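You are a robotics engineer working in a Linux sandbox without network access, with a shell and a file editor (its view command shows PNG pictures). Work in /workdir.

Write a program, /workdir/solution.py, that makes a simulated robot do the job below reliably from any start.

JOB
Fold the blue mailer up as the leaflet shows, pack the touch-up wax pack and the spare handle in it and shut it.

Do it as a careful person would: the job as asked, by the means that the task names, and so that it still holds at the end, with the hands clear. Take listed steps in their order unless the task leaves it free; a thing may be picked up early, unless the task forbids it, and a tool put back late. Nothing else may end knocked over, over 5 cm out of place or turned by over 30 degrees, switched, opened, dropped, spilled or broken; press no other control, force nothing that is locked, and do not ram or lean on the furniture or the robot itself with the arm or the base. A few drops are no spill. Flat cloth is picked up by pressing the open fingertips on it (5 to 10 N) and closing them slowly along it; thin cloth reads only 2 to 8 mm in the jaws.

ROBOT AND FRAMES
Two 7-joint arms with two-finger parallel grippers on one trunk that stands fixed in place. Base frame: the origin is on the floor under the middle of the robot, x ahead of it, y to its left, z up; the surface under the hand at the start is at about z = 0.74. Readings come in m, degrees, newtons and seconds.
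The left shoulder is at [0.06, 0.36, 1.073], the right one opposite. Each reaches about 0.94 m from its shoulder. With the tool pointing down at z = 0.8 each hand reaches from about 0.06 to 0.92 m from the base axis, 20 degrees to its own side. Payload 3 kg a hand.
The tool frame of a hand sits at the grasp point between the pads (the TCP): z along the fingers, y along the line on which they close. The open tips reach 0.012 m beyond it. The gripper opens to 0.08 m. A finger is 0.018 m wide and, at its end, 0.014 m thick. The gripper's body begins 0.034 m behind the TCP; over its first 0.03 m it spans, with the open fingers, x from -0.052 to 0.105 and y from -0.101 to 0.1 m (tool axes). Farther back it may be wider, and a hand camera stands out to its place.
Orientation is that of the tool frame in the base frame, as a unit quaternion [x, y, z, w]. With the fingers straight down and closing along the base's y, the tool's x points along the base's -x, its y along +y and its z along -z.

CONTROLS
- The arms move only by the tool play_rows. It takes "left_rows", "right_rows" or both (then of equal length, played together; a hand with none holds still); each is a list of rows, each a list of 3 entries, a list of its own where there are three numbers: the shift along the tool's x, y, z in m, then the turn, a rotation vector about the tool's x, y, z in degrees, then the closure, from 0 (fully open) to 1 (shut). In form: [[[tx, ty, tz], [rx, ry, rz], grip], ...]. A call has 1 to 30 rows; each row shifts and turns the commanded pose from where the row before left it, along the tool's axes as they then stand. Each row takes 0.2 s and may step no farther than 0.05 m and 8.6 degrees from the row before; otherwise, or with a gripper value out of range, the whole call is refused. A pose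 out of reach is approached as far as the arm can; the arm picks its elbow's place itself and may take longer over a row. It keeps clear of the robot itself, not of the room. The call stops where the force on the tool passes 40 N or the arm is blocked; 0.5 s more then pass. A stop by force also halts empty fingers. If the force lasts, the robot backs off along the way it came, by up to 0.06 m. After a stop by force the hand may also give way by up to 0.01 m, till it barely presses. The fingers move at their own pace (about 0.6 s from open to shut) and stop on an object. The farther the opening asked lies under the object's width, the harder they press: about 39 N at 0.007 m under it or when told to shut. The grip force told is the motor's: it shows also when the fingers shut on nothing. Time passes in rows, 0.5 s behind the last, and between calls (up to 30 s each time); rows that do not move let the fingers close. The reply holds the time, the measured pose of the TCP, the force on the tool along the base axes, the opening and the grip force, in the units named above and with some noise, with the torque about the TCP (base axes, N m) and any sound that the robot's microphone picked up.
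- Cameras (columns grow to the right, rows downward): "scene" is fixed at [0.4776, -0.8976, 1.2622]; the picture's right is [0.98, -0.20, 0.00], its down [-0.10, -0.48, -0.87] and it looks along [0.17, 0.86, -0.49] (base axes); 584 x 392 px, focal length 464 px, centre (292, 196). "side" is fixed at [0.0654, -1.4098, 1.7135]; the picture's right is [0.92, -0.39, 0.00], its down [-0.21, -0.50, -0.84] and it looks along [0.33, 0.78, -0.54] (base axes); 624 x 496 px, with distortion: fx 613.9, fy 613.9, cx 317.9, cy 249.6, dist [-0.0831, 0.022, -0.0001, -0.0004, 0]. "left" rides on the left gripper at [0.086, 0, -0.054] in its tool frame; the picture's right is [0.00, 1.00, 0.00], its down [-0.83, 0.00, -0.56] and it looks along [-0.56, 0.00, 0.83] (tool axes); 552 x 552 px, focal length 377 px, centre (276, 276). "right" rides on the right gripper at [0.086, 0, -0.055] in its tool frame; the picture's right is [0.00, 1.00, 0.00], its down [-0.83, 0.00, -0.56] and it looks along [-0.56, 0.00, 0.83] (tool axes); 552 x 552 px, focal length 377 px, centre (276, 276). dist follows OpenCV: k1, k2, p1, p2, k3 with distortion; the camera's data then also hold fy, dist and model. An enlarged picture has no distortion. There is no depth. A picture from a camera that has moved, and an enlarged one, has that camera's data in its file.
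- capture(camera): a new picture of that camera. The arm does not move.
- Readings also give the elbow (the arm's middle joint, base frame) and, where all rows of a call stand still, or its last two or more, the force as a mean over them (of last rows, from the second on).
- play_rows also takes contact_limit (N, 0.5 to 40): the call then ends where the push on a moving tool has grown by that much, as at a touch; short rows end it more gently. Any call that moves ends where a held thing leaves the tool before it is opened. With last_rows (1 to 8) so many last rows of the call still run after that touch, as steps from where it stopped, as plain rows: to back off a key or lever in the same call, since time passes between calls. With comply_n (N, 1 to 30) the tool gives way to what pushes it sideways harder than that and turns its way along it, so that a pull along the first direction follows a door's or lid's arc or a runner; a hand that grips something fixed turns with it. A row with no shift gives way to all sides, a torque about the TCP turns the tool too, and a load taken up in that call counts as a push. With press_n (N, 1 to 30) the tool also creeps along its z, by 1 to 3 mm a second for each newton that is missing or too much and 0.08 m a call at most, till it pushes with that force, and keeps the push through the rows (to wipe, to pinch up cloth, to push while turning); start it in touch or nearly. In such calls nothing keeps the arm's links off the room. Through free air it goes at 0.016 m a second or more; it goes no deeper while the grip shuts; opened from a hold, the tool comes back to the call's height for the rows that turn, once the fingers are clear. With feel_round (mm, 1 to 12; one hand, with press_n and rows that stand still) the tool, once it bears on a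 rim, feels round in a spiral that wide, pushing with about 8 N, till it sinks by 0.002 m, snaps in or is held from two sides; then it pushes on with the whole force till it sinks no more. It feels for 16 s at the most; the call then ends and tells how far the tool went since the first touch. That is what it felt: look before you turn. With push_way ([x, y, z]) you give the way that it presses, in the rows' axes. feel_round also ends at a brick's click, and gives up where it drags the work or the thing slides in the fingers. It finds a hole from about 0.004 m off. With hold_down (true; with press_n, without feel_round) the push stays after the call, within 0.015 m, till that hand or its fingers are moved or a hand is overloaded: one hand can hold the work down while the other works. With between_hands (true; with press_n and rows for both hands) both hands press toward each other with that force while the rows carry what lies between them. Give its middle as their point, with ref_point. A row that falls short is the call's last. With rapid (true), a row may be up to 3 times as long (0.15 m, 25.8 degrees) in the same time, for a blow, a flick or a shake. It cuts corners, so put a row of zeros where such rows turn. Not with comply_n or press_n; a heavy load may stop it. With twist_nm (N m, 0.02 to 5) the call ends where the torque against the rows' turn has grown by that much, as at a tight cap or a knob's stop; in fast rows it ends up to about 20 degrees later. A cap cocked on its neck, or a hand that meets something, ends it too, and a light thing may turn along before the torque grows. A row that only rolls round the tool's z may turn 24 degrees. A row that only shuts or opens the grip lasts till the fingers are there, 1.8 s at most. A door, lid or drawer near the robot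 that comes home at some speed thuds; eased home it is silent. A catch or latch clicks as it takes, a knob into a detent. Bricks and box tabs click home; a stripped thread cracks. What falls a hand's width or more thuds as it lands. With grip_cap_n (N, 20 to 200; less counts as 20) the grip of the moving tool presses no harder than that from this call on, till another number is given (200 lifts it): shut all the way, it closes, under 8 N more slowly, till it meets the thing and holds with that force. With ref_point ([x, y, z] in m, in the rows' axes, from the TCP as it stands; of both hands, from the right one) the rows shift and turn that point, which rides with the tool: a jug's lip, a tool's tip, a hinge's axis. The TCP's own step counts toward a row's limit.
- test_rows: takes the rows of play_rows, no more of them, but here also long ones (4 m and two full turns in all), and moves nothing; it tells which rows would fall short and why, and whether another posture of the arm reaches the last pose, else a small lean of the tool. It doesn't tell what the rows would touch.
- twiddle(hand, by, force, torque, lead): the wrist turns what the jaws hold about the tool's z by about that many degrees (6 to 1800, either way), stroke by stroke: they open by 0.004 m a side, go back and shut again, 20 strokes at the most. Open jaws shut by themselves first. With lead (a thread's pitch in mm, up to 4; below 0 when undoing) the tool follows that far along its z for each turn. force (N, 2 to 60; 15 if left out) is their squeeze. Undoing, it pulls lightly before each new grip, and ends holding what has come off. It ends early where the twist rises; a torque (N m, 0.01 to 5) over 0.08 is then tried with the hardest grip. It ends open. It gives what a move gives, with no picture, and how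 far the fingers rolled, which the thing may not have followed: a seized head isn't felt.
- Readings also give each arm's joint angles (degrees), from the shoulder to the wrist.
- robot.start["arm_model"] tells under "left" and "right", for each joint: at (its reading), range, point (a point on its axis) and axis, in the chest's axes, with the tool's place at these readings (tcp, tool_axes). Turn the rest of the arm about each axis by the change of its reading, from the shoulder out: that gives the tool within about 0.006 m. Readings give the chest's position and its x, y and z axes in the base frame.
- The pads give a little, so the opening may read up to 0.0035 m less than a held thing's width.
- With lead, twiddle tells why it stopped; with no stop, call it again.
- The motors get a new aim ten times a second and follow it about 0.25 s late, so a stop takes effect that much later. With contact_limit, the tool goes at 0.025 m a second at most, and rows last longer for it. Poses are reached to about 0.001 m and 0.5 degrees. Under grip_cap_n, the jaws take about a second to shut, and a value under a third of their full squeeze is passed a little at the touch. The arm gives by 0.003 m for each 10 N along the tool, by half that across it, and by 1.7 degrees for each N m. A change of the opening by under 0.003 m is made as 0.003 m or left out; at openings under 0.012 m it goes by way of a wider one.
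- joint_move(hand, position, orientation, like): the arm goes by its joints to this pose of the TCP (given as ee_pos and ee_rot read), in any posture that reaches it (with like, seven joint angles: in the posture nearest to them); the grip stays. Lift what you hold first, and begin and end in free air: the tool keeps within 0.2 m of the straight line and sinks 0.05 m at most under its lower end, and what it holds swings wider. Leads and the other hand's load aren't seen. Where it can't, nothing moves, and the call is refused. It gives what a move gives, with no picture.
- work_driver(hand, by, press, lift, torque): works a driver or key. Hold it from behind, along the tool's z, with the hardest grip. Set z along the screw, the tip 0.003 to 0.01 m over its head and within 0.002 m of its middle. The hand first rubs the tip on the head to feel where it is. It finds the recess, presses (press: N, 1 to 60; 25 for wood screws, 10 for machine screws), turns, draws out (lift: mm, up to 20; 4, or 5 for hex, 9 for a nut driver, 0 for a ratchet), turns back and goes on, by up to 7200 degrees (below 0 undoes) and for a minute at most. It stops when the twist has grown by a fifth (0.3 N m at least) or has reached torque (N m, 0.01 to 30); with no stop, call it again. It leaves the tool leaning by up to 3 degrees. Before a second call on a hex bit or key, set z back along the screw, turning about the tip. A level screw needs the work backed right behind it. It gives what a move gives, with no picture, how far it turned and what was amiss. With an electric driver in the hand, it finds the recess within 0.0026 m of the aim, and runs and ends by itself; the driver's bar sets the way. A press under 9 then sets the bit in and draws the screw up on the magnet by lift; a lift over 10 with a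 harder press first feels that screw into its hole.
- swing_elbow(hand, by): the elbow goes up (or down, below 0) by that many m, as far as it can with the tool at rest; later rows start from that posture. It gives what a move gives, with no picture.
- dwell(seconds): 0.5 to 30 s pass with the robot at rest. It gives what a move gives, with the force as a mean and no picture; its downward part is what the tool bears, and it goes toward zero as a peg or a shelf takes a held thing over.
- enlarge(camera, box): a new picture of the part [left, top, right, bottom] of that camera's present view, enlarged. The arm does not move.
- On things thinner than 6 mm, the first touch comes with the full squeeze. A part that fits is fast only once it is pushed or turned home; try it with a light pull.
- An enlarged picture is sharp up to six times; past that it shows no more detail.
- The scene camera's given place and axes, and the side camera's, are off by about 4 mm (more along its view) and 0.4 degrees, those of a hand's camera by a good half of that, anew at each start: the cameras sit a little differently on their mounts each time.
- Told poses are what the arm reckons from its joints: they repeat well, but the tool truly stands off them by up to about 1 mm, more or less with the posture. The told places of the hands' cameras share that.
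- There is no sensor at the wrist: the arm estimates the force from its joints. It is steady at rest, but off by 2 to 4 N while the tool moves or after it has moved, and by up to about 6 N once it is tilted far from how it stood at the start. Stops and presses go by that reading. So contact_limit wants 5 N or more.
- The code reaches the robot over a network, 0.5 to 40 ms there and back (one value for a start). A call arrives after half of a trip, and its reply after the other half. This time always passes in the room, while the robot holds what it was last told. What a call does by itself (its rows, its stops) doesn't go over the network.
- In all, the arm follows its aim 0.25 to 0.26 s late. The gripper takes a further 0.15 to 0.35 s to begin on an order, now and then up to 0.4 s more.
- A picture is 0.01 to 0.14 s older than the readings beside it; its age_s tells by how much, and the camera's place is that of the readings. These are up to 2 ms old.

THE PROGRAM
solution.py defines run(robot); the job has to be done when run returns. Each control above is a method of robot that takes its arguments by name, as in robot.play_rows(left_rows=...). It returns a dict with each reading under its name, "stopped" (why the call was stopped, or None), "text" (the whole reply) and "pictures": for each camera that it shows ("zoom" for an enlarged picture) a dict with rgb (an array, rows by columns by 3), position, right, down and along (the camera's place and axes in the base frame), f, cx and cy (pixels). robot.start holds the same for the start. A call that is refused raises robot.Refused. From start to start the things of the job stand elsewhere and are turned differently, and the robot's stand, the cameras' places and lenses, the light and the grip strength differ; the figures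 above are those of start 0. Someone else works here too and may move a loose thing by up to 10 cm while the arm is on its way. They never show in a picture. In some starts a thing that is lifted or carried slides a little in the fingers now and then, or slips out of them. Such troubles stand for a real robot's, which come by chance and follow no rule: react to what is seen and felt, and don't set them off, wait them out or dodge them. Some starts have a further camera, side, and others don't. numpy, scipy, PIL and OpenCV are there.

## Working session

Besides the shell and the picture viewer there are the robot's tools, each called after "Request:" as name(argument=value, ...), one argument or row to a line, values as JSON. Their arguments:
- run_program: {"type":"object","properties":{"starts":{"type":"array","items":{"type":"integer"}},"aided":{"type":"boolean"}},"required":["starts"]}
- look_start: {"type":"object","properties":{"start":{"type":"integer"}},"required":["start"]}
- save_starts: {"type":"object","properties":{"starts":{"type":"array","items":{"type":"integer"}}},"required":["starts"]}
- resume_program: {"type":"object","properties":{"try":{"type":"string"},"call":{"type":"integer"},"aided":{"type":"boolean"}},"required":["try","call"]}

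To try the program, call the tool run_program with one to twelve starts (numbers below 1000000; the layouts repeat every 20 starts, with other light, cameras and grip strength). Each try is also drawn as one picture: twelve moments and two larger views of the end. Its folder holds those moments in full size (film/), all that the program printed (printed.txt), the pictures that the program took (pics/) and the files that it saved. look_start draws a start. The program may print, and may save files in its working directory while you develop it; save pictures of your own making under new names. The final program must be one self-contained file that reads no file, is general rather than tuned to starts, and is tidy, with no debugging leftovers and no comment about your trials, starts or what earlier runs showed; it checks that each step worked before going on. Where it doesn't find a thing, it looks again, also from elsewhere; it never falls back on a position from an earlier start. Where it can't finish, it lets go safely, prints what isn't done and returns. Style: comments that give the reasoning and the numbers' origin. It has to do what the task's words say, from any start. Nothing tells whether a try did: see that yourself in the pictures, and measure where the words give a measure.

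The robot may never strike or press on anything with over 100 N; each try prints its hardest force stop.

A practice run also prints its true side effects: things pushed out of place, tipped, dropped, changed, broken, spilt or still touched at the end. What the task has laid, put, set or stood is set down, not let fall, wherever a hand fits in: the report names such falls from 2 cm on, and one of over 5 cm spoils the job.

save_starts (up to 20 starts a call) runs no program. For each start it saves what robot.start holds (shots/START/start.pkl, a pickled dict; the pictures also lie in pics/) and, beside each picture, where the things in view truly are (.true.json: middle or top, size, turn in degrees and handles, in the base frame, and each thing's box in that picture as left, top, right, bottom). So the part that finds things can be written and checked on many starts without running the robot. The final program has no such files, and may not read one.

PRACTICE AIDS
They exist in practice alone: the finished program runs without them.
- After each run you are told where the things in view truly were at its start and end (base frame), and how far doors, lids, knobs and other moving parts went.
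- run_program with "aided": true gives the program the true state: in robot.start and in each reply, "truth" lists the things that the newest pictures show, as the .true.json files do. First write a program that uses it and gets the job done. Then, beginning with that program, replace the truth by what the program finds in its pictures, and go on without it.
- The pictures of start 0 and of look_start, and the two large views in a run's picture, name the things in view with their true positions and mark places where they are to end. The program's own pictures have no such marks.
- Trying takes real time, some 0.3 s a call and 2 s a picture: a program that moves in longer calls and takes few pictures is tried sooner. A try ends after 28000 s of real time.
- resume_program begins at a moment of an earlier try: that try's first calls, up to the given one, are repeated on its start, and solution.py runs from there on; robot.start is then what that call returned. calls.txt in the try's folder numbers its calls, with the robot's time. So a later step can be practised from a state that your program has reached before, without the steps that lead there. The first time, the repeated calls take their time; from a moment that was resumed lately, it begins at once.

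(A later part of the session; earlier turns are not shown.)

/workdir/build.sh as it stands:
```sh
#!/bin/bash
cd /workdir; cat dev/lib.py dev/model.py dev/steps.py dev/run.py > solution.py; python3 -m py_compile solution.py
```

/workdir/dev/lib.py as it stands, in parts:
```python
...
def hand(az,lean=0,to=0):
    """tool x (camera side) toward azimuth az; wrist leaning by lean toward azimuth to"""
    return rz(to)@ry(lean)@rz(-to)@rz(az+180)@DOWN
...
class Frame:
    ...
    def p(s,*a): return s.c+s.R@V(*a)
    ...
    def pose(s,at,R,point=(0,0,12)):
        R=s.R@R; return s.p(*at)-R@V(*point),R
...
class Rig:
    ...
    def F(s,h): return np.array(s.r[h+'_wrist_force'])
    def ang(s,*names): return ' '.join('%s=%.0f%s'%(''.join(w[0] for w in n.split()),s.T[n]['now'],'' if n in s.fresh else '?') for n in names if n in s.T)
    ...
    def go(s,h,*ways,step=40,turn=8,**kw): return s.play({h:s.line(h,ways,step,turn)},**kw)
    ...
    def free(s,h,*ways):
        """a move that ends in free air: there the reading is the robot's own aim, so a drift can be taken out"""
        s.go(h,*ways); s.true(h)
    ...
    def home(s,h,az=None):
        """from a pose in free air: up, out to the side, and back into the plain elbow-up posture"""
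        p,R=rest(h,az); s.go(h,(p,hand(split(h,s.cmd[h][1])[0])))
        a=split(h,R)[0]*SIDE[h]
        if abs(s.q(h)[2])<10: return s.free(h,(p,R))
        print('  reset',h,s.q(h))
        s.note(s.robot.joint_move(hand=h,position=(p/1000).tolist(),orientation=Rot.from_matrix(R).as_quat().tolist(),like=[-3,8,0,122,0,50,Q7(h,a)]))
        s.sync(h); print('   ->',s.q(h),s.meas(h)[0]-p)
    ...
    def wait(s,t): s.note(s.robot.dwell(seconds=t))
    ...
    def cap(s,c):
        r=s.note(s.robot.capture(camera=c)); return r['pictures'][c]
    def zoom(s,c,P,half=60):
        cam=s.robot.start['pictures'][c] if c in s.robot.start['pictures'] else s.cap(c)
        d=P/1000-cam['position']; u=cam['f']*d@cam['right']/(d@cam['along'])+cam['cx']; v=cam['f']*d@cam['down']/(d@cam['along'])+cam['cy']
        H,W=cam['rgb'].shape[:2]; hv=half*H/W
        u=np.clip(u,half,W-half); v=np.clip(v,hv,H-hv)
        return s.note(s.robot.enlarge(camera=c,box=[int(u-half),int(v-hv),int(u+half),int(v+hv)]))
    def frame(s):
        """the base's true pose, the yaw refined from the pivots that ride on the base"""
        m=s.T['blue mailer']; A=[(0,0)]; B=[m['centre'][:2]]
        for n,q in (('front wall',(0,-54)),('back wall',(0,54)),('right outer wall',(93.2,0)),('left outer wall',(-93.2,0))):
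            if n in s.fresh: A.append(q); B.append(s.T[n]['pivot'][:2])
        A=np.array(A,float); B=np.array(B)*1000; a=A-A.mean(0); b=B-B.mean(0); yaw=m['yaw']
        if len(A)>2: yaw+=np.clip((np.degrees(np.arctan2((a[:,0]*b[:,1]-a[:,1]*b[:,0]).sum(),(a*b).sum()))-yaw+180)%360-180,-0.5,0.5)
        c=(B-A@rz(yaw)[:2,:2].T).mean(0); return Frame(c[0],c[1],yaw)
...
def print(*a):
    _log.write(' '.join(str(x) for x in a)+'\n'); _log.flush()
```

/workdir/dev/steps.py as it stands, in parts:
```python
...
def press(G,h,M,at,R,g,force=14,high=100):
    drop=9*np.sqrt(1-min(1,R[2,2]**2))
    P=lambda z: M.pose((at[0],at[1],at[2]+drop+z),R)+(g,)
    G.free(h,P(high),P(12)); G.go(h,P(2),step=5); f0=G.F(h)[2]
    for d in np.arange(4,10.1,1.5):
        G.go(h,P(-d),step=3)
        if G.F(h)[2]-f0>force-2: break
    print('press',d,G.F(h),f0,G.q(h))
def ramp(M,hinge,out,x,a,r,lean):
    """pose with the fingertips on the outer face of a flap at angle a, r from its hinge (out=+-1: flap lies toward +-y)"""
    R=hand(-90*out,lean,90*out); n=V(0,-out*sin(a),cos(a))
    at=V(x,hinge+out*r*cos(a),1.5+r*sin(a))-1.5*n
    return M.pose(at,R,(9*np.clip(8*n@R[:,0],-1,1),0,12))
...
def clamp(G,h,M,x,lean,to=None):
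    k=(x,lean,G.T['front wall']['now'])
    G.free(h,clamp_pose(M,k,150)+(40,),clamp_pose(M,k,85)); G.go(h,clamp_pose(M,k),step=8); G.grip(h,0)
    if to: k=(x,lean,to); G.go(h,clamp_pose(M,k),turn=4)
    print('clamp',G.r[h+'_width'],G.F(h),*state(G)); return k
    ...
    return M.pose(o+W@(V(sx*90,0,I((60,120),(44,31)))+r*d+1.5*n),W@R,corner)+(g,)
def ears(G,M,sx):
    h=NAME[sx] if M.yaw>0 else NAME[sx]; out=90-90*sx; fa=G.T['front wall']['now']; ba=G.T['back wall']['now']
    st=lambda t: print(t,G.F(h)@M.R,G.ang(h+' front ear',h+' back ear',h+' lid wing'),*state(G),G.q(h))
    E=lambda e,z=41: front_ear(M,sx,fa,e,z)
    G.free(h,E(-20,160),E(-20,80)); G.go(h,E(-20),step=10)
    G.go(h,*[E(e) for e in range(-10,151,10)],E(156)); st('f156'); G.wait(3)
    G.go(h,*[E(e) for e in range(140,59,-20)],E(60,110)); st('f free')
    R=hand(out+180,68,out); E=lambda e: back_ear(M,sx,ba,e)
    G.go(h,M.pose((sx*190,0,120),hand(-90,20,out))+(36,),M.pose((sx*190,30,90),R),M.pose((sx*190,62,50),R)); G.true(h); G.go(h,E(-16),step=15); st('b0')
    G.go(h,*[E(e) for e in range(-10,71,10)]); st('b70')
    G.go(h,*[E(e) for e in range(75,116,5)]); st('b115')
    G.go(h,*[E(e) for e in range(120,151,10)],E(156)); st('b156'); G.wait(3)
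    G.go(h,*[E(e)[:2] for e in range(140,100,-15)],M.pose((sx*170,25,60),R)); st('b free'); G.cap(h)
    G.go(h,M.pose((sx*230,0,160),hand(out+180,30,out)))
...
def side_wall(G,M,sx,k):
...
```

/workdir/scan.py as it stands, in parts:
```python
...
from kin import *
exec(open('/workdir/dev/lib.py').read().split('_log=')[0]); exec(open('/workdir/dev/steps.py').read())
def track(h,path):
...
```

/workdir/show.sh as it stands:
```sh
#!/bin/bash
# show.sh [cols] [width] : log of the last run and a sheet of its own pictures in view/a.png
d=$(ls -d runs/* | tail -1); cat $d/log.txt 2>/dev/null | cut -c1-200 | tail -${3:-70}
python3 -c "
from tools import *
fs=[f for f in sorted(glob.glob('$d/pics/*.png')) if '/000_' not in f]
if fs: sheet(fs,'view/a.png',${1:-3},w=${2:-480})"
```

Request:
resume_program(
  try="028_start19",
  call=111,
  aided=true,
)

```text
start 19: the program crashed; ended at 206 s after 1 calls; force stops 0; side effects: none; picture: runs/029_start19/film.png
truly, at the start (base frame, m): blue mailer middle [0.681, -0.153, 0.741], turned 5.0 degrees; touch-up wax pack middle [0.759, -0.361, 0.749], turned -13.0 degrees; blue mailer inside top [0.681, -0.149, 0.743], turned 5.0 degrees; spare handle middle [0.811, 0.333, 0.749], turned 105.0 degrees; blue mailer tuck flap middle [0.658, 0.093, 0.741], turned to -0.0 degrees (shut 90.0, open 0.0); blue mailer lid middle [0.665, 0.014, 0.741], turned to -0.0 degrees (shut 90.0, open 0.0); blue mailer left front ear middle [0.576, -0.246, 0.741], turned to -0.0 degrees (shut 90.0, open 0.0); blue mailer right lid wing middle [0.769, 0.024, 0.741], turned to 0.0 degrees (shut 90.0, open 0.0); blue mailer left lid wing middle [0.561, 0.004, 0.741], turned to 0.0 degrees (shut 90.0, open 0.0);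 blue mailer left wall top middle [0.524, -0.168, 0.741], turned to -0.0 degrees (shut 90.0, open 0.0); blue mailer left inner wall middle [0.491, -0.171, 0.741], turned to -0.0 degrees (shut 90.0, open 0.0); blue mailer front wall middle [0.689, -0.237, 0.741], turned to 0.0 degrees (shut 90.0, open 0.0); blue mailer left outer wall middle [0.558, -0.164, 0.741], turned to -0.0 degrees (shut 90.0, open 0.0); blue mailer back wall middle [0.673, -0.068, 0.741], turned to -0.0 degrees (shut 90.0, open 0.0); blue mailer right back ear middle [0.786, -0.059, 0.741], turned to 0.0 degrees (shut 90.0, open 0.0); blue mailer left back ear middle [0.56, -0.081, 0.741], turned to 0.0 degrees (shut 90.0, open 0.0)
truly, at the end (base frame, m): blue mailer middle [0.639, 0.0, 0.741], turned -90.0 degrees; touch-up wax pack middle [0.759, -0.361, 0.749], turned -13.0 degrees; blue mailer inside top [0.643, 0.0, 0.743], turned -90.0 degrees; spare handle middle [0.811, 0.333, 0.749], turned 105.0 degrees; blue mailer right inner wall middle [0.639, -0.191, 0.742], turned to -0.0 degrees (shut 90.0, open 0.0); blue mailer left inner wall middle [0.638, 0.191, 0.742], turned to 0.3 degrees (shut 90.0, open 0.0); blue mailer left lid wing middle [0.717, 0.105, 0.853], turned to 0.0 degrees (shut 90.0, open 0.0); blue mailer right wall top middle [0.639, -0.158, 0.742], turned to 0.0 degrees (shut 90.0, open 0.0); blue mailer left wall top middle [0.638, 0.158, 0.742], turned to 0.3 degrees (shut 90.0, open 0.0); blue mailer right front ear middle [0.578, -0.113, 0.77], turned to -0.2 degrees (shut 90.0, open 0.0); blue mailer right back ear middle [0.703, -0.113, 0.769], turned to -6.6 degrees (shut 90.0, open 0.0); blue mailer right outer wall middle [0.639, -0.124, 0.742], turned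 to 0.6 degrees (shut 90.0, open 0.0); blue mailer left outer wall middle [0.639, 0.124, 0.742], turned to 0.0 degrees (shut 90.0, open 0.0); blue mailer left front ear middle [0.6, 0.093, 0.775], turned to 82.0 degrees (shut 90.0, open 0.0); blue mailer left back ear middle [0.677, 0.093, 0.776], turned to 82.5 degrees (shut 90.0, open 0.0); blue mailer tuck flap middle [0.731, 0.001, 0.93], turned to 0.8 degrees (shut 90.0, open 0.0)
truly, parts that move: blue mailer tuck flap turns from 90 (shut) to 0 (open) degrees: -0 at the start, -0 to 1.3 on the way, 0.8 at the end; blue mailer lid turns from 90 (shut) to 0 (open) degrees: -0 at the start, -0 to 13.2 on the way, 4.2 at the end; blue mailer left front ear turns from 90 (shut) to 0 (open) degrees: -0 at the start, -0.2 to 144.4 on the way, 82 at the end; blue mailer right lid wing turns from 90 (shut) to 0 (open) degrees: 0 at the start, 0 to 0.1 on the way, 0.1 at the end; blue mailer left lid wing turns from 90 (shut) to 0 (open) degrees: 0 at the start, 0 to 0 on the way, 0 at the end; blue mailer left wall top turns from 90 (shut) to 0 (open) degrees: -0 at the start, -0.3 to 0.3 on the way, 0.3 at the end; blue mailer left inner wall turns from 90 (shut) to 0 (open) degrees: -0 at the start, -0.1 to 0.3 on the way, 0.3 at the end; blue mailer front wall turns from 90 (shut) to 0 (open) degrees: 0 at the start, 0 to 88.1 on the way, 76 at the end
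Traceback (most recent call last):
  File "solution.py", line 301, in run
    k=clamp(G,'left',M,-62,25,88); M=G.frame(); ears(G,M,1); G.cap('side'); M=G.frame()
  File "solution.py", line 226, in clamp
    k=(x,lean,G.T['front wall']['now'])
              ~~~^^^^^^^^^^^^^^
KeyError: 'front wall'
```

```bash
cd /workdir && ./show.sh 3 480
```

```text
(no output)
```

View /workdir/view/a.png

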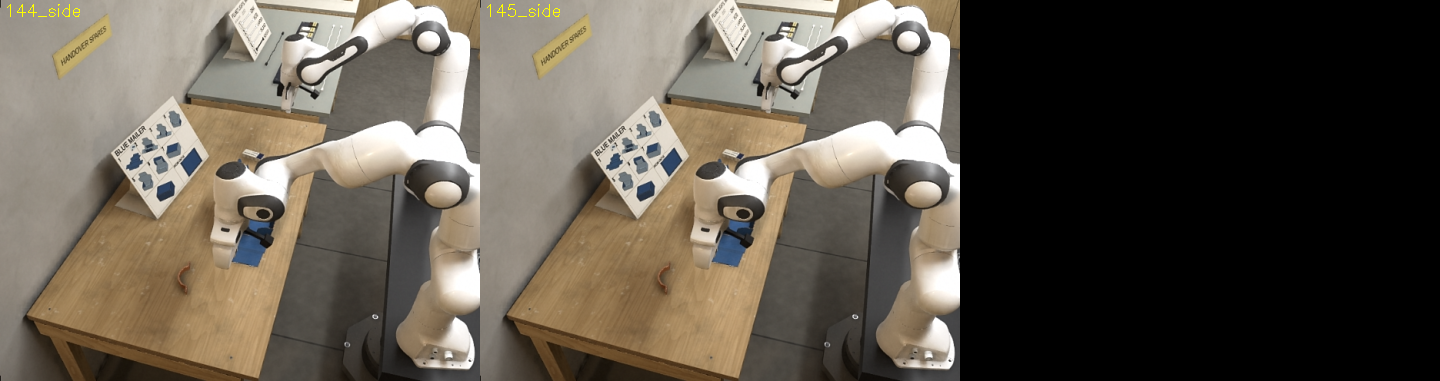

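```bash
cd /workdir && python3 - <<'E'
s=open('dev/lib.py').read()
s=s.replace("    def frame(s):","""    def look(s,*need):
        seen=set(s.fresh)
        for c in ('scene','left','right','side'):
            s.cap(c); seen|=s.fresh
            if all(n in seen for n in need+('blue mailer',)): break
        s.fresh=seen; return s.frame()
    def frame(s):""")
open('dev/lib.py','w').write(s)
E
cat > dev/run.py <<'E'
def run(robot):
    G=Rig(robot); M=G.look('front wall','back wall')
    k=clamp(G,'left',M,-62,25,88); M=G.frame(); ears(G,M,1); M=G.look()
    side_wall(G,M,1,k); G.home('right',-180); G.cap('side'); G.zoom('scene',M.p(0,0,50),70)
E
./build.sh
```

```text
(no output)
```

Request:
resume_program(
  try="028_start19",
  call=111,
  aided=true,
)

```text
start 19: the program crashed; ended at 206 s after 4 calls; force stops 0; side effects: none; picture: runs/030_start19/film.png
truly, at the start (base frame, m): blue mailer middle [0.681, -0.153, 0.741], turned 5.0 degrees; touch-up wax pack middle [0.759, -0.361, 0.749], turned -13.0 degrees; blue mailer inside top [0.681, -0.149, 0.743], turned 5.0 degrees; spare handle middle [0.811, 0.333, 0.749], turned 105.0 degrees; blue mailer tuck flap middle [0.658, 0.093, 0.741], turned to -0.0 degrees (shut 90.0, open 0.0); blue mailer lid middle [0.665, 0.014, 0.741], turned to -0.0 degrees (shut 90.0, open 0.0); blue mailer left front ear middle [0.576, -0.246, 0.741], turned to -0.0 degrees (shut 90.0, open 0.0); blue mailer right lid wing middle [0.769, 0.024, 0.741], turned to 0.0 degrees (shut 90.0, open 0.0); blue mailer left lid wing middle [0.561, 0.004, 0.741], turned to 0.0 degrees (shut 90.0, open 0.0); blue mailer left wall top middle [0.524, -0.168, 0.741], turned to -0.0 degrees (shut 90.0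, open 0.0); blue mailer left inner wall middle [0.491, -0.171, 0.741], turned to -0.0 degrees (shut 90.0, open 0.0); blue mailer front wall middle [0.689, -0.237, 0.741], turned to 0.0 degrees (shut 90.0, open 0.0); blue mailer left outer wall middle [0.558, -0.164, 0.741], turned to -0.0 degrees (shut 90.0, open 0.0); blue mailer back wall middle [0.673, -0.068, 0.741], turned to -0.0 degrees (shut 90.0, open 0.0); blue mailer right back ear middle [0.786, -0.059, 0.741], turned to 0.0 degrees (shut 90.0, open 0.0); blue mailer left back ear middle [0.56, -0.081, 0.741], turned to 0.0 degrees (shut 90.0, open 0.0)
truly, at the end (base frame, m): blue mailer middle [0.639, 0.0, 0.741], turned -90.0 degrees; touch-up wax pack middle [0.759, -0.361, 0.749], turned -13.0 degrees; blue mailer inside top [0.643, 0.0, 0.743], turned -90.0 degrees; spare handle middle [0.811, 0.333, 0.749], turned 105.0 degrees; blue mailer right inner wall middle [0.639, -0.191, 0.742], turned to -0.0 degrees (shut 90.0, open 0.0); blue mailer left inner wall middle [0.638, 0.191, 0.742], turned to 0.3 degrees (shut 90.0, open 0.0); blue mailer left lid wing middle [0.717, 0.105, 0.853], turned to 0.0 degrees (shut 90.0, open 0.0); blue mailer right wall top middle [0.639, -0.158, 0.742], turned to 0.0 degrees (shut 90.0, open 0.0); blue mailer left wall top middle [0.638, 0.158, 0.742], turned to 0.3 degrees (shut 90.0, open 0.0); blue mailer right front ear middle [0.578, -0.113, 0.77], turned to -0.2 degrees (shut 90.0, open 0.0); blue mailer right back ear middle [0.703, -0.113, 0.769], turned to -6.6 degrees (shut 90.0, open 0.0); blue mailer right outer wall middle [0.639, -0.124, 0.742], turned to 0.6 degrees (shut 90.0, open 0.0); blue mailer left outer wall middle [0.639, 0.124, 0.742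], turned to 0.0 degrees (shut 90.0, open 0.0); blue mailer left front ear middle [0.6, 0.093, 0.775], turned to 82.0 degrees (shut 90.0, open 0.0); blue mailer left back ear middle [0.677, 0.093, 0.776], turned to 82.5 degrees (shut 90.0, open 0.0); blue mailer tuck flap middle [0.731, 0.001, 0.93], turned to 0.8 degrees (shut 90.0, open 0.0)
truly, parts that move: blue mailer tuck flap turns from 90 (shut) to 0 (open) degrees: -0 at the start, -0 to 0.8 on the way, 0.8 at the end; blue mailer lid turns from 90 (shut) to 0 (open) degrees: -0 at the start, -0 to -0 on the way, -0 at the end; blue mailer left front ear turns from 90 (shut) to 0 (open) degrees: -0 at the start, -0 to 82 on the way, 82 at the end; blue mailer right lid wing turns from 90 (shut) to 0 (open) degrees: 0 at the start, 0 to 0 on the way, 0 at the end; blue mailer left lid wing turns from 90 (shut) to 0 (open) degrees: 0 at the start, 0 to 0 on the way, 0 at the end; blue mailer left wall top turns from 90 (shut) to 0 (open) degrees: -0 at the start, -0 to 0.3 on the way, 0.3 at the end; blue mailer left inner wall turns from 90 (shut) to 0 (open) degrees: -0 at the start, -0 to 0.3 on the way, 0.3 at the end; blue mailer front wall turns from 90 (shut) to 0 (open) degrees: 0 at the start, 0 to 0 on the way, 0 at the end
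Traceback (most recent call last):
  File "solution.py", line 307, in run
    k=clamp(G,'left',M,-62,25,88); M=G.frame(); ears(G,M,1); M=G.look()
  File "solution.py", line 232, in clamp
    k=(x,lean,G.T['front wall']['now'])
              ~~~^^^^^^^^^^^^^^
KeyError: 'front wall'
```

```bash
cd /workdir && ./show.sh 3 480
```

```text
(no output)
```

View /workdir/view/a.png

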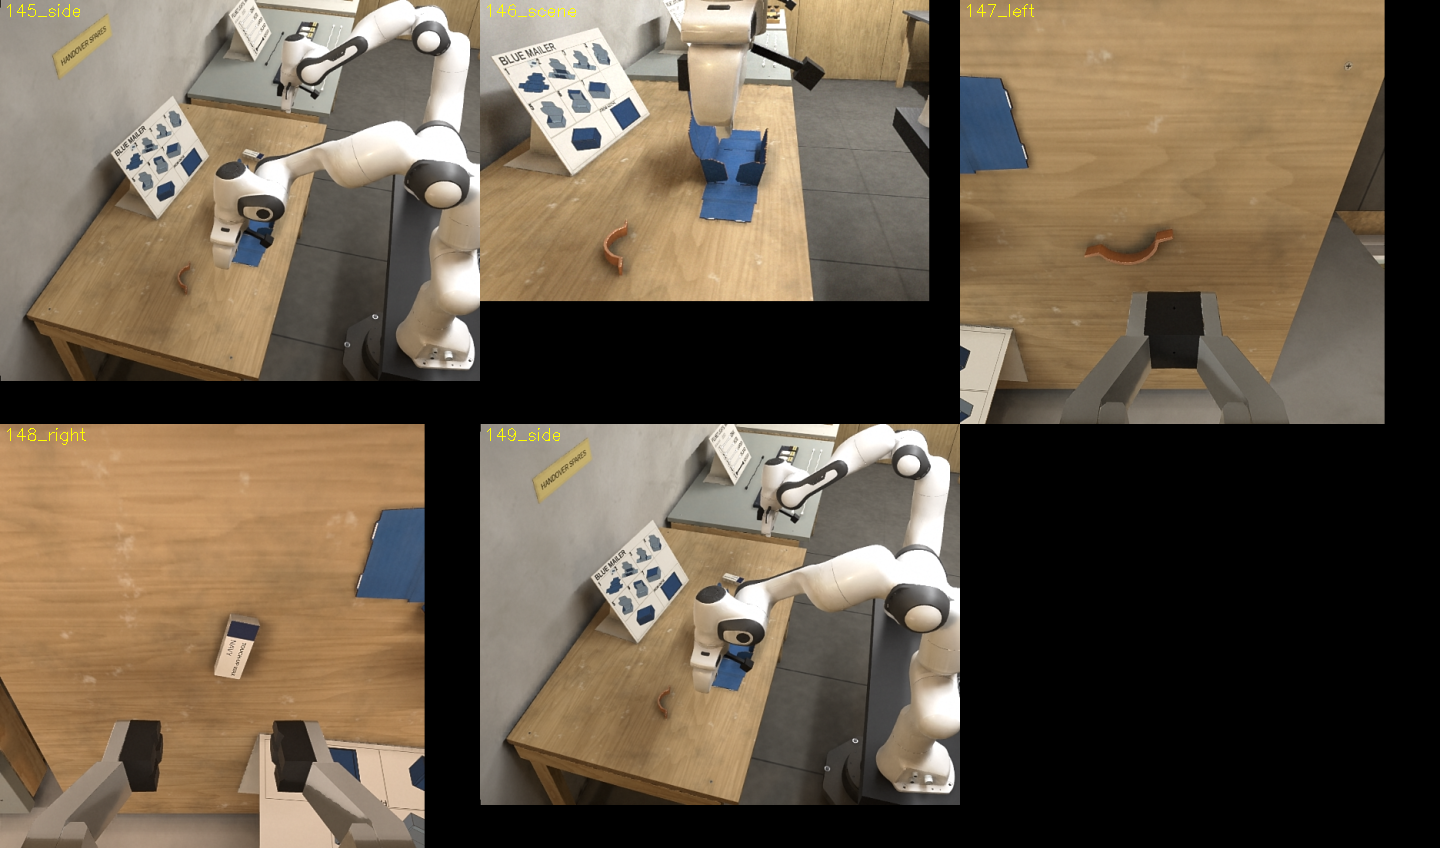

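```bash
cd /workdir && sed -i "s/G.T\['front wall'\]\['now'\]/G.T.get('front wall',{'now':76})['now']/g; s/G.T\['back wall'\]\['now'\]/G.T.get('back wall',{'now':76})['now']/g" dev/steps.py && python3 - <<'E'
s=open('/workdir/dev/steps.py').read()
s=s.replace("def ears(G,M,sx):","def ears(G,M,sx,fa=88):").replace("fa=G.T.get('front wall',{'now':76})['now']; ","")
open('/workdir/dev/steps.py','w').write(s)
E
cat > dev/run.py <<'E'
def run(robot):
    G=Rig(robot); M=G.look()
    k=clamp(G,'left',M,-62,25,88); M=G.frame(); ears(G,M,1); M=G.look()
    side_wall(G,M,1,k); G.home('right',-180); G.cap('side'); G.zoom('scene',M.p(0,0,50),70)
E
./build.sh
```

```text
(no output)
```

Request:
resume_program(
  try="028_start19",
  call=111,
  aided=true,
)

```text
start 19: the program ran to its end; ended at 290 s after 48 calls; force stops 0; side effects: spares box front is still touched; picture: runs/031_start19/film.png
truly, at the start (base frame, m): blue mailer middle [0.681, -0.153, 0.741], turned 5.0 degrees; touch-up wax pack middle [0.759, -0.361, 0.749], turned -13.0 degrees; blue mailer inside top [0.681, -0.149, 0.743], turned 5.0 degrees; spare handle middle [0.811, 0.333, 0.749], turned 105.0 degrees; blue mailer tuck flap middle [0.658, 0.093, 0.741], turned to -0.0 degrees (shut 90.0, open 0.0); blue mailer lid middle [0.665, 0.014, 0.741], turned to -0.0 degrees (shut 90.0, open 0.0); blue mailer left front ear middle [0.576, -0.246, 0.741], turned to -0.0 degrees (shut 90.0, open 0.0); blue mailer right lid wing middle [0.769, 0.024, 0.741], turned to 0.0 degrees (shut 90.0, open 0.0); blue mailer left lid wing middle [0.561, 0.004, 0.741], turned to 0.0 degrees (shut 90.0, open 0.0); blue mailer left wall top middle [0.524, -0.168, 0.741], turned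 to -0.0 degrees (shut 90.0, open 0.0); blue mailer left inner wall middle [0.491, -0.171, 0.741], turned to -0.0 degrees (shut 90.0, open 0.0); blue mailer front wall middle [0.689, -0.237, 0.741], turned to 0.0 degrees (shut 90.0, open 0.0); blue mailer left outer wall middle [0.558, -0.164, 0.741], turned to -0.0 degrees (shut 90.0, open 0.0); blue mailer back wall middle [0.673, -0.068, 0.741], turned to -0.0 degrees (shut 90.0, open 0.0); blue mailer right back ear middle [0.786, -0.059, 0.741], turned to 0.0 degrees (shut 90.0, open 0.0); blue mailer left back ear middle [0.56, -0.081, 0.741], turned to 0.0 degrees (shut 90.0, open 0.0)
truly, at the end (base frame, m): blue mailer middle [0.639, 0.0, 0.742], turned -90.0 degrees; touch-up wax pack middle [0.759, -0.361, 0.749], turned -13.0 degrees; blue mailer inside top [0.643, 0.0, 0.743], turned -90.0 degrees; spare handle middle [0.811, 0.333, 0.749], turned 105.0 degrees; blue mailer left front ear middle [0.607, 0.094, 0.772], turned to 81.9 degrees (shut 90.0, open 0.0); blue mailer front wall middle [0.584, 0.0, 0.772], turned to 87.9 degrees (shut 90.0, open 0.0); blue mailer left outer wall middle [0.639, 0.124, 0.742], turned to 0.2 degrees (shut 90.0, open 0.0); blue mailer left back ear middle [0.676, 0.094, 0.775], turned to 82.4 degrees (shut 90.0, open 0.0); blue mailer left wall top middle [0.639, 0.158, 0.742], turned to 0.3 degrees (shut 90.0, open 0.0); blue mailer back wall middle [0.699, 0.001, 0.772], turned to 77.9 degrees (shut 90.0, open 0.0); blue mailer left inner wall middle [0.639, 0.192, 0.742], turned to 0.3 degrees (shut 90.0, open 0.0); blue mailer left lid wing middle [0.713, 0.105, 0.853], turned to 0.0 degrees (shut 90.0, open 0.0); blue mailer lid middle [0.713, 0.001, 0.853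], turned to 4.0 degrees (shut 90.0, open 0.0); blue mailer right inner wall middle [0.639, -0.107, 0.81], turned to 66.7 degrees (shut 90.0, open 0.0); blue mailer right back ear middle [0.676, -0.091, 0.775], turned to 85.5 degrees (shut 90.0, open 0.0); blue mailer tuck flap middle [0.724, 0.001, 0.932], turned to 0.8 degrees (shut 90.0, open 0.0)
truly, parts that move: blue mailer tuck flap turns from 90 (shut) to 0 (open) degrees: -0 at the start, -0 to 0.8 on the way, 0.8 at the end; blue mailer lid turns from 90 (shut) to 0 (open) degrees: -0 at the start, -0 to 4.2 on the way, 4 at the end; blue mailer left front ear turns from 90 (shut) to 0 (open) degrees: -0 at the start, -0 to 82 on the way, 81.9 at the end; blue mailer right lid wing turns from 90 (shut) to 0 (open) degrees: 0 at the start, 0 to 0.1 on the way, 0.1 at the end; blue mailer left lid wing turns from 90 (shut) to 0 (open) degrees: 0 at the start, 0 to 0 on the way, 0 at the end; blue mailer left wall top turns from 90 (shut) to 0 (open) degrees: -0 at the start, -0 to 0.3 on the way, 0.3 at the end; blue mailer left inner wall turns from 90 (shut) to 0 (open) degrees: -0 at the start, -0 to 0.3 on the way, 0.3 at the end; blue mailer front wall turns from 90 (shut) to 0 (open) degrees: 0 at the start, 0 to 88.2 on the way, 87.9 at the end
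```

```bash
cd /workdir && ./show.sh 3 480
```

```text
  drift left [-0.  -1.2  1.2]
clamp 0.0029 [ 1.  -0.6  0.6] (638.8 0.8 -89.8) 0 fw=88 bw=76 l=4
f156 [ 0.6  1.9 -1.2] rfe=149 rbe=-7 (638.0 0.4 -90.1) 0 fw=88 bw=76 l=4? [17, 35, 9, 116, -2, 25, 26]
f free [-0.2  0.1 -0.3] rfe=84 rbe=-7 (639.0 0.8 -90.0) 0 fw=88 bw=76 l=4? [12, 23, 11, 123, 0, 30, 22]
b0 [-1.  -1.4  0.8] rfe=84 rbe=-7 (639.0 0.0 -90.0) 0 fw=88 bw=76 l=4? [-15, 58, 25, 91, 60, 58, 49]
b70 [0.6 0.7 2.1] rfe=84 rbe=61 (638.0 0.2 -90.0) 0 fw=88 bw=92 l=4? [-16, 53, 28, 103, 65, 52, 42]
b115 [0.9 0.6 0.7] rfe=84 rbe=112 (639.2 1.0 -89.8) 0 fw=88 bw=80 l=4 [-8, 52, 24, 98, 59, 50, 56]
b156 [-0.4 -1.7  2.9] rfe=84 rbe=152 (640.0 0.8 -89.4) 0 fw=88 bw=76 l=4 [-6, 55, 23, 94, 57, 49, 58]
b free [-2.6  0.3  1.6] rfe=84 rbe=86 (639.0 0.2 -90.0) 0 fw=88 bw=75 l=4? [-21, 50, 26, 104, 63, 57, 38]
lifted [ 0.5 -0.5 -0.4] [ 1.4  0.6 -0.6] row=0? rwt=-0 riw=-0 rfe=84 rbe=86? (638.0 0.2 -90.0) 11 fw=77 bw=75 l=4 0.0 []
down [ 0.5 -0.5  0.2] [0.1 1.  0.1] row=10 rwt=6 riw=5 rfe=84 rbe=85 (639.8 0.6 -89.6) 0 fw=88 bw=75 l=4? 0.0 []
76 [ 0.1 -1.4 -0.7] [ 0.   2.2 -0.7] row=74 rwt=8 riw=8 rfe=88 rbe=85 (639.0 1.0 -90.0) 0 fw=88 bw=75 l=4? 0.0 []
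free [-1.8 -0.3  0. ] [ 0.4  1.3 -1.1] row=37 rwt=1 riw=1 rfe=84 rbe=85? (639.0 0.8 -90.0) 0 fw=88 bw=75 l=4? 0.0 []
  drift right [-0.7 -0.8 -0.9]
90 [ 0.3 -0.8  1.2] [ 0.6  0.7 -0.8] row=84 rwt=5 riw=4 rfe=89 rbe=88 (639.0 0.6 -89.9) 0 fw=88 bw=75 l=4? 42.1 []
b90 [-0.5  0.1  3.8] [-0.2  1.8 -2.3] row=90 rwt=62 riw=15 rfe=90 rbe=97 (639.2 0.8 -89.6) 0 fw=88 bw=76 l=4? 53.3 []
b134 [-0.4  0.3  4.5] [-0.3  1.5 -0.6] row=89 rwt=62 riw=71 rfe=89 rbe=92 (639.0 0.8 -90.0) 0 fw=88 bw=76 l=4? 34.9 []
b170 [-4.3 -0.6  8.8] [ 1.7  2.5 -2.4] row=89 rwt=51 riw=110 rfe=89 rbe=89 (639.0 0.4 -89.9) 0 fw=88 bw=76 l=4? 19.0 []
pinched [-6.  -1.8  9.4] [ 3.1  2.6 -2.4] row=90 rwt=52 riw=117 rfe=90 rbe=89 (639.0 0.0 -90.0) 0 fw=88 bw=77 l=4? 14.3 []
open [-1.8  0.6  0.8] [ 1.2  1.8 -1.2] row=89 rwt=50 riw=101 rfe=89 rbe=89 (639.0 0.2 -90.0) 0 fw=88 bw=78 l=4? 39.8 []
end [-0.4 -0.5 -1.1] [ 0.3  1.3 -0.6] row=50 rwt=34 riw=67 rfe=85 rbe=86 (639.0 0.5 -89.9) 0 fw=88 bw=78? l=4 39.6 []
  reset right [9, 7, -13, 121, 2, 52, -5]
   -> [1, 7, -4, 121, 0, 52, -3] [ 0.  -0.7 -0.3]
```

View /workdir/view/a.png

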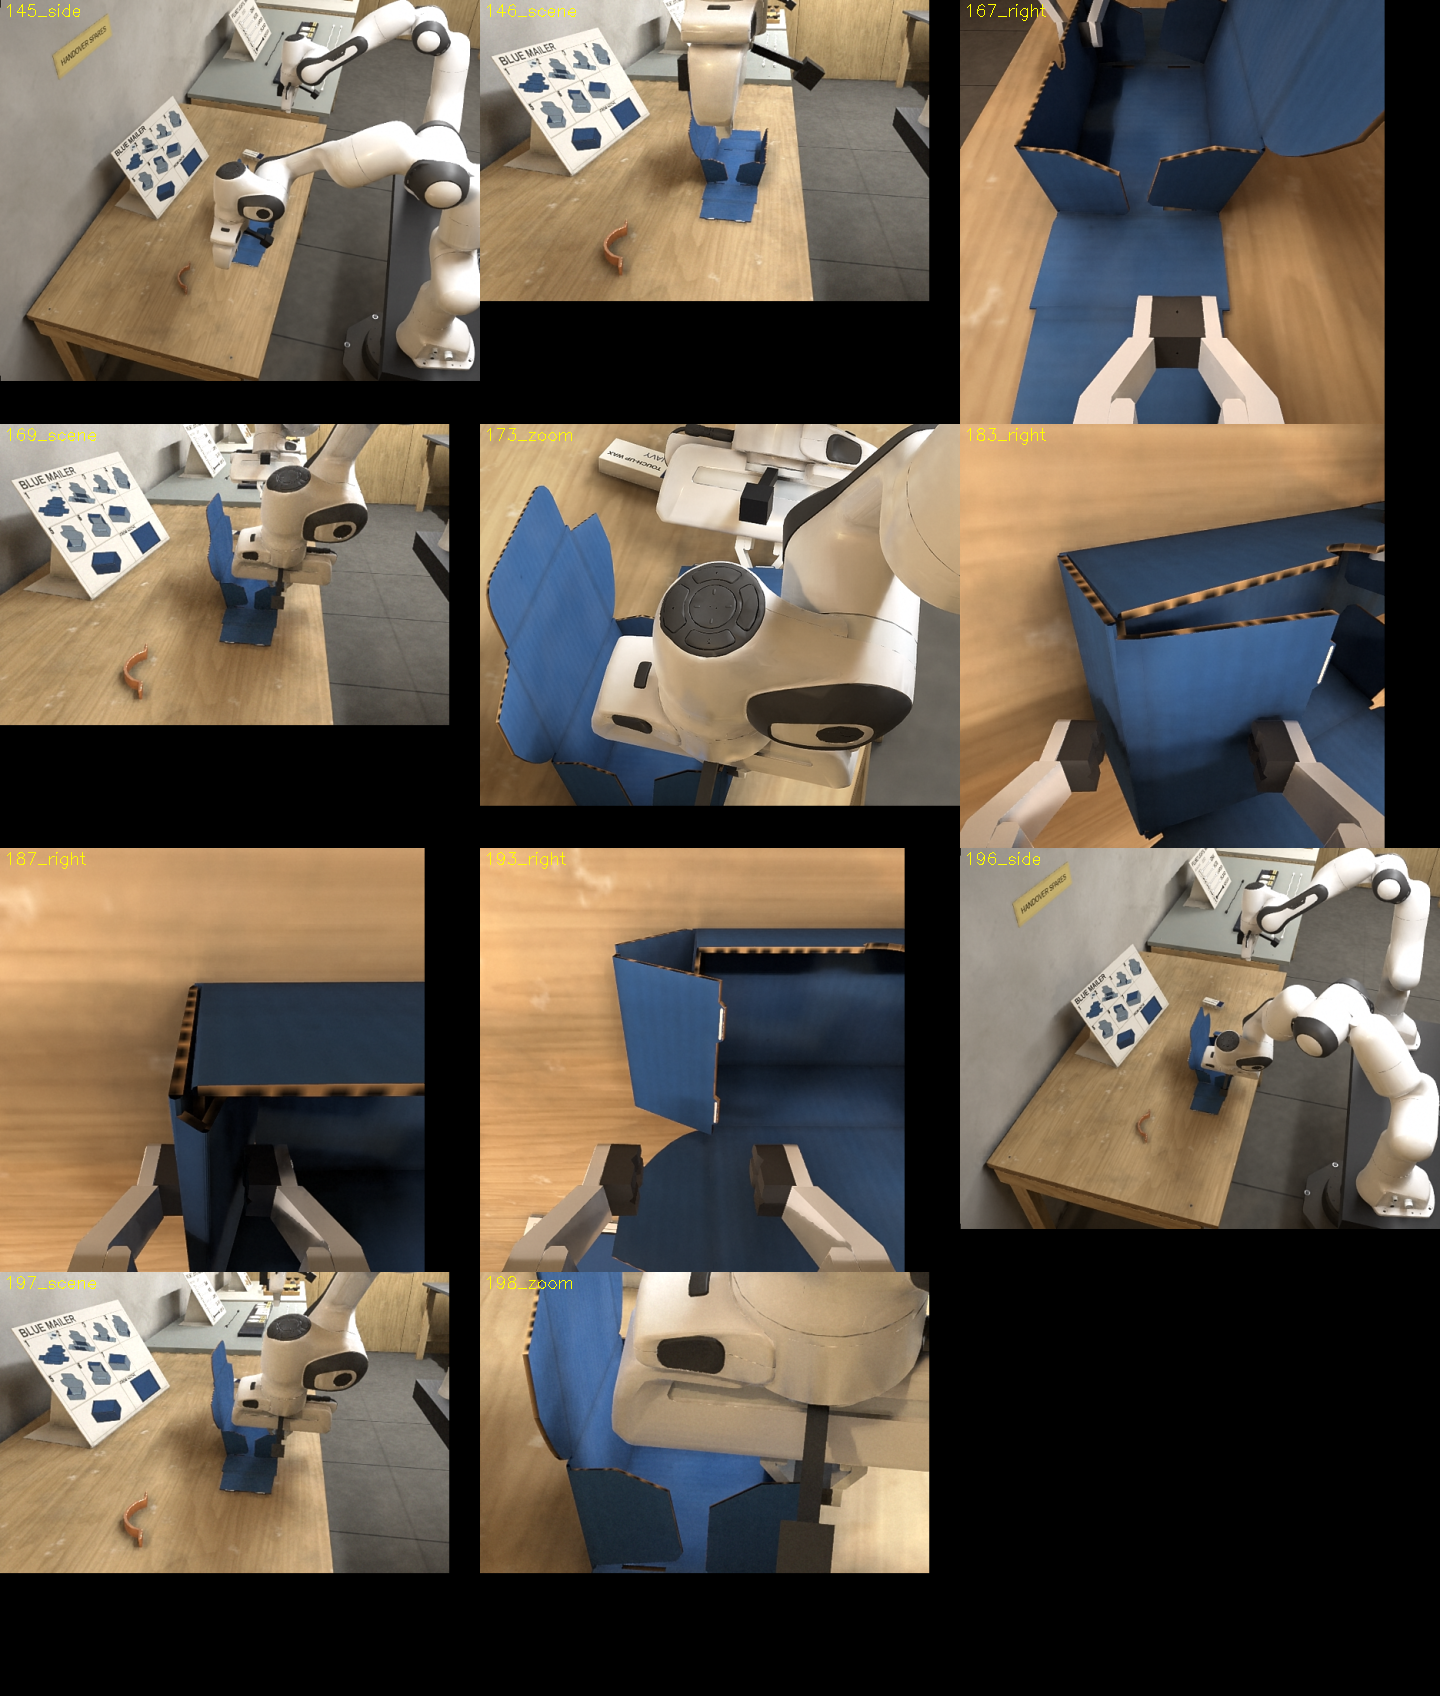

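```bash
cd /workdir
cat > dev/run.py <<'E'
def run(robot):
    G=Rig(robot); M=G.look('front wall')
    st=lambda t: print(t,G.F('right')@M.R,G.F('left')@M.R,G.ang('front wall','left front ear','right front ear'),G.frame(),G.T['blue mailer']['tilt'])
    press(G,'left',M,(40,26,3),hand(-90,40,90),80,force=16)
    A=lambda a: ramp(M,-54,-1,-25,a,np.interp(a,(90,160),(50,52)),np.interp(a,(110,160),(58,35)))+(0,)
    G.free('right',M.pose((-25,-120,100),hand(90,50,-90))+(0,),A(60)); G.go('right',*[A(a) for a in np.arange(66,135,6)]); G.cap('right'); st(132)
    for a in (140,146,152,158,164,170,176):
        G.go('right',A(a),step=1); st(a); G.wait(2); st('  ')
        if np.linalg.norm(G.F('right'))>26: break
    G.wait(3); st('held'); G.cap('right')
    G.go('right',*[A(a) for a in np.arange(a-6,60,-6)]); st('free'); G.wait(20); st('20s')
    G.go('right',*[A(a) for a in np.r_[66:120:6,120:60:-6]]); st('again'); G.wait(20); st('20s')
E
./build.sh
```

```text
(no output)
```

Request:
resume_program(
  try="025_start19",
  call=24,
  aided=true,
)

```text
start 19: the program ran to its end; ended at 84 s after 23 calls; force stops 0; side effects: spares box is still touched; spares box front is still touched; spares box right side is still touched; spares box left front ear is still touched; picture: runs/032_start19/film.png
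truly, at the start (base frame, m): blue mailer middle [0.681, -0.153, 0.741], turned 5.0 degrees; touch-up wax pack middle [0.759, -0.361, 0.749], turned -13.0 degrees; blue mailer inside top [0.681, -0.149, 0.743], turned 5.0 degrees; spare handle middle [0.811, 0.333, 0.749], turned 105.0 degrees; blue mailer tuck flap middle [0.658, 0.093, 0.741], turned to -0.0 degrees (shut 90.0, open 0.0); blue mailer lid middle [0.665, 0.014, 0.741], turned to -0.0 degrees (shut 90.0, open 0.0); blue mailer left front ear middle [0.576, -0.246, 0.741], turned to -0.0 degrees (shut 90.0, open 0.0); blue mailer right lid wing middle [0.769, 0.024, 0.741], turned to 0.0 degrees (shut 90.0, open 0.0); blue mailer left lid wing middle [0.561, 0.004, 0.741], turned to 0.0 degrees (shut 90.0, open 0.0); blue mailer left wall top middle [0.524, -0.168, 0.741], turned to -0.0 degrees (shut 90.0, open 0.0); blue mailer left inner wall middle [0.491, -0.171, 0.741], turned to -0.0 degrees (shut 90.0, open 0.0); blue mailer front wall middle [0.689, -0.237, 0.741], turned to 0.0 degrees (shut 90.0, open 0.0); blue mailer left outer wall middle [0.558, -0.164, 0.741], turned to -0.0 degrees (shut 90.0, open 0.0); blue mailer back wall middle [0.673, -0.068, 0.741], turned to -0.0 degrees (shut 90.0, open 0.0); blue mailer right back ear middle [0.786, -0.059, 0.741], turned to 0.0 degrees (shut 90.0, open 0.0); blue mailer left back ear middle [0.56, -0.081, 0.741], turned to 0.0 degrees (shut 90.0, open 0.0)
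truly, at the end (base frame, m): blue mailer middle [0.529, -0.057, 0.741], turned 2.0 degrees; touch-up wax pack middle [0.759, -0.361, 0.749], turned -13.0 degrees; blue mailer inside top [0.529, -0.053, 0.743], turned 2.0 degrees; spare handle middle [0.811, 0.333, 0.749], turned 105.0 degrees; blue mailer front wall middle [0.531, -0.082, 0.752], turned to 160.2 degrees (shut 90.0, open 0.0); blue mailer back wall middle [0.526, 0.028, 0.741], turned to 0.0 degrees (shut 90.0, open 0.0); blue mailer left front ear middle [0.432, -0.095, 0.772], turned to -66.9 degrees (shut 90.0, open 0.0); blue mailer right front ear middle [0.627, -0.087, 0.773], turned to -75.5 degrees (shut 90.0, open 0.0); blue mailer right back ear middle [0.64, 0.031, 0.742], turned to 0.1 degrees (shut 90.0, open 0.0); blue mailer right outer wall middle [0.653, -0.051, 0.742], turned to -0.0 degrees (shut 90.0, open 0.0); blue mailer left outer wall middle [0.406, -0.062, 0.741], turned to -0.3 degrees (shut 90.0, open 0.0); blue mailer right wall top middle [0.687, -0.05, 0.742], turned to 0.0 degrees (shut 90.0, open 0.0); blue mailer left back ear middle [0.412, 0.022, 0.741], turned to 0.0 degrees (shut 90.0, open 0.0); blue mailer left wall top middle [0.372, -0.063, 0.741], turned to 0.1 degrees (shut 90.0, open 0.0); blue mailer lid middle [0.522, 0.111, 0.742], turned to -0.0 degrees (shut 90.0, open 0.0); blue mailer right lid wing middle [0.627, 0.116, 0.742], turned to 0.1 degrees (shut 90.0, open 0.0)
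truly, parts that move: blue mailer tuck flap turns from 90 (shut) to 0 (open) degrees: -0 at the start, -0 to -0 on the way, -0 at the end; blue mailer lid turns from 90 (shut) to 0 (open) degrees: -0 at the start, -0 to -0 on the way, -0 at the end; blue mailer left front ear turns from 90 (shut) to 0 (open) degrees: -0 at the start, -66.9 to -0 on the way, -66.9 at the end; blue mailer right lid wing turns from 90 (shut) to 0 (open) degrees: 0 at the start, 0 to 0.1 on the way, 0.1 at the end; blue mailer left lid wing turns from 90 (shut) to 0 (open) degrees: 0 at the start, 0 to 0 on the way, 0 at the end; blue mailer left wall top turns from 90 (shut) to 0 (open) degrees: -0 at the start, -0 to 0.1 on the way, 0.1 at the end; blue mailer left inner wall turns from 90 (shut) to 0 (open) degrees: -0 at the start, -0 to -0 on the way, -0 at the end; blue mailer front wall turns from 90 (shut) to 0 (open) degrees: 0 at the start, 0 to 160.2 on the way, 160.2 at the end
```

```bash
cd /workdir && ./show.sh 3 480
```

```text
press 7.0 [-2.3  2.1 16.6] 0.0 [4, 48, 33, 111, 63, 12, 56]
132 [-1.2 -2.7  1.2] [-2.1  1.7 17. ] fw=132 lfe=-0 rfe=-0 (529.0 -59.0 3.1) 0
140 [ 0.3 -6.4  1.8] [-1.7  3.1 17.5] fw=137 lfe=-5 rfe=-5 (529.0 -58.0 3.1) 0
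   [ 0.4 -6.2  1.8] [-1.3  2.8 16.7] fw=137 lfe=-5 rfe=-5 (529.0 -58.0 3.1) 0
146 [-2.1 -8.3  2. ] [-1.   3.5 16.6] fw=141 lfe=-12 rfe=-12 (529.0 -57.8 2.6) 0
   [-2.1 -7.9  2.1] [-1.1  3.6 16.7] fw=141 lfe=-12 rfe=-12 (529.0 -57.2 2.6) 0
152 [ -1.8 -10.3   7.6] [-1.2  4.4 17.2] fw=145 lfe=-23 rfe=-23 (529.0 -57.0 2.5) 0
   [-1.1 -9.7  6.6] [-0.8  4.  16.5] fw=146 lfe=-26 rfe=-26 (529.0 -57.0 2.4) 0
158 [ -2.2 -10.2  10.6] [-0.8  3.9 16.5] fw=151 lfe=-42 rfe=-42 (529.0 -57.0 2.4) 0
   [-0.7 -8.2  6.5] [-0.5  3.9 16.5] fw=153 lfe=-52 rfe=-52 (529.0 -57.0 2.4) 0
164 [-2.  -6.8  9. ] [-0.1  3.8 15.9] fw=158 lfe=-66 rfe=-67 (529.0 -57.0 2.4) 0
   [-1.6 -6.6  8.7] [-0.2  4.1 16.4] fw=158 lfe=-66 rfe=-68 (529.0 -57.0 2.4) 0
170 [-3.7 -9.1 20.8] [ 0.3  4.1 16. ] fw=160 lfe=-66 rfe=-73 (529.2 -57.0 2.5) 0
   [-3.3 -8.5 20.8] [ 0.6  4.3 15.9] fw=160 lfe=-66 rfe=-73 (529.4 -57.0 2.5) 0
  SHORT right 13 1 [7.2, 32.4, 23.4, 128.4, 69.2, 21.0, 47.4]
```

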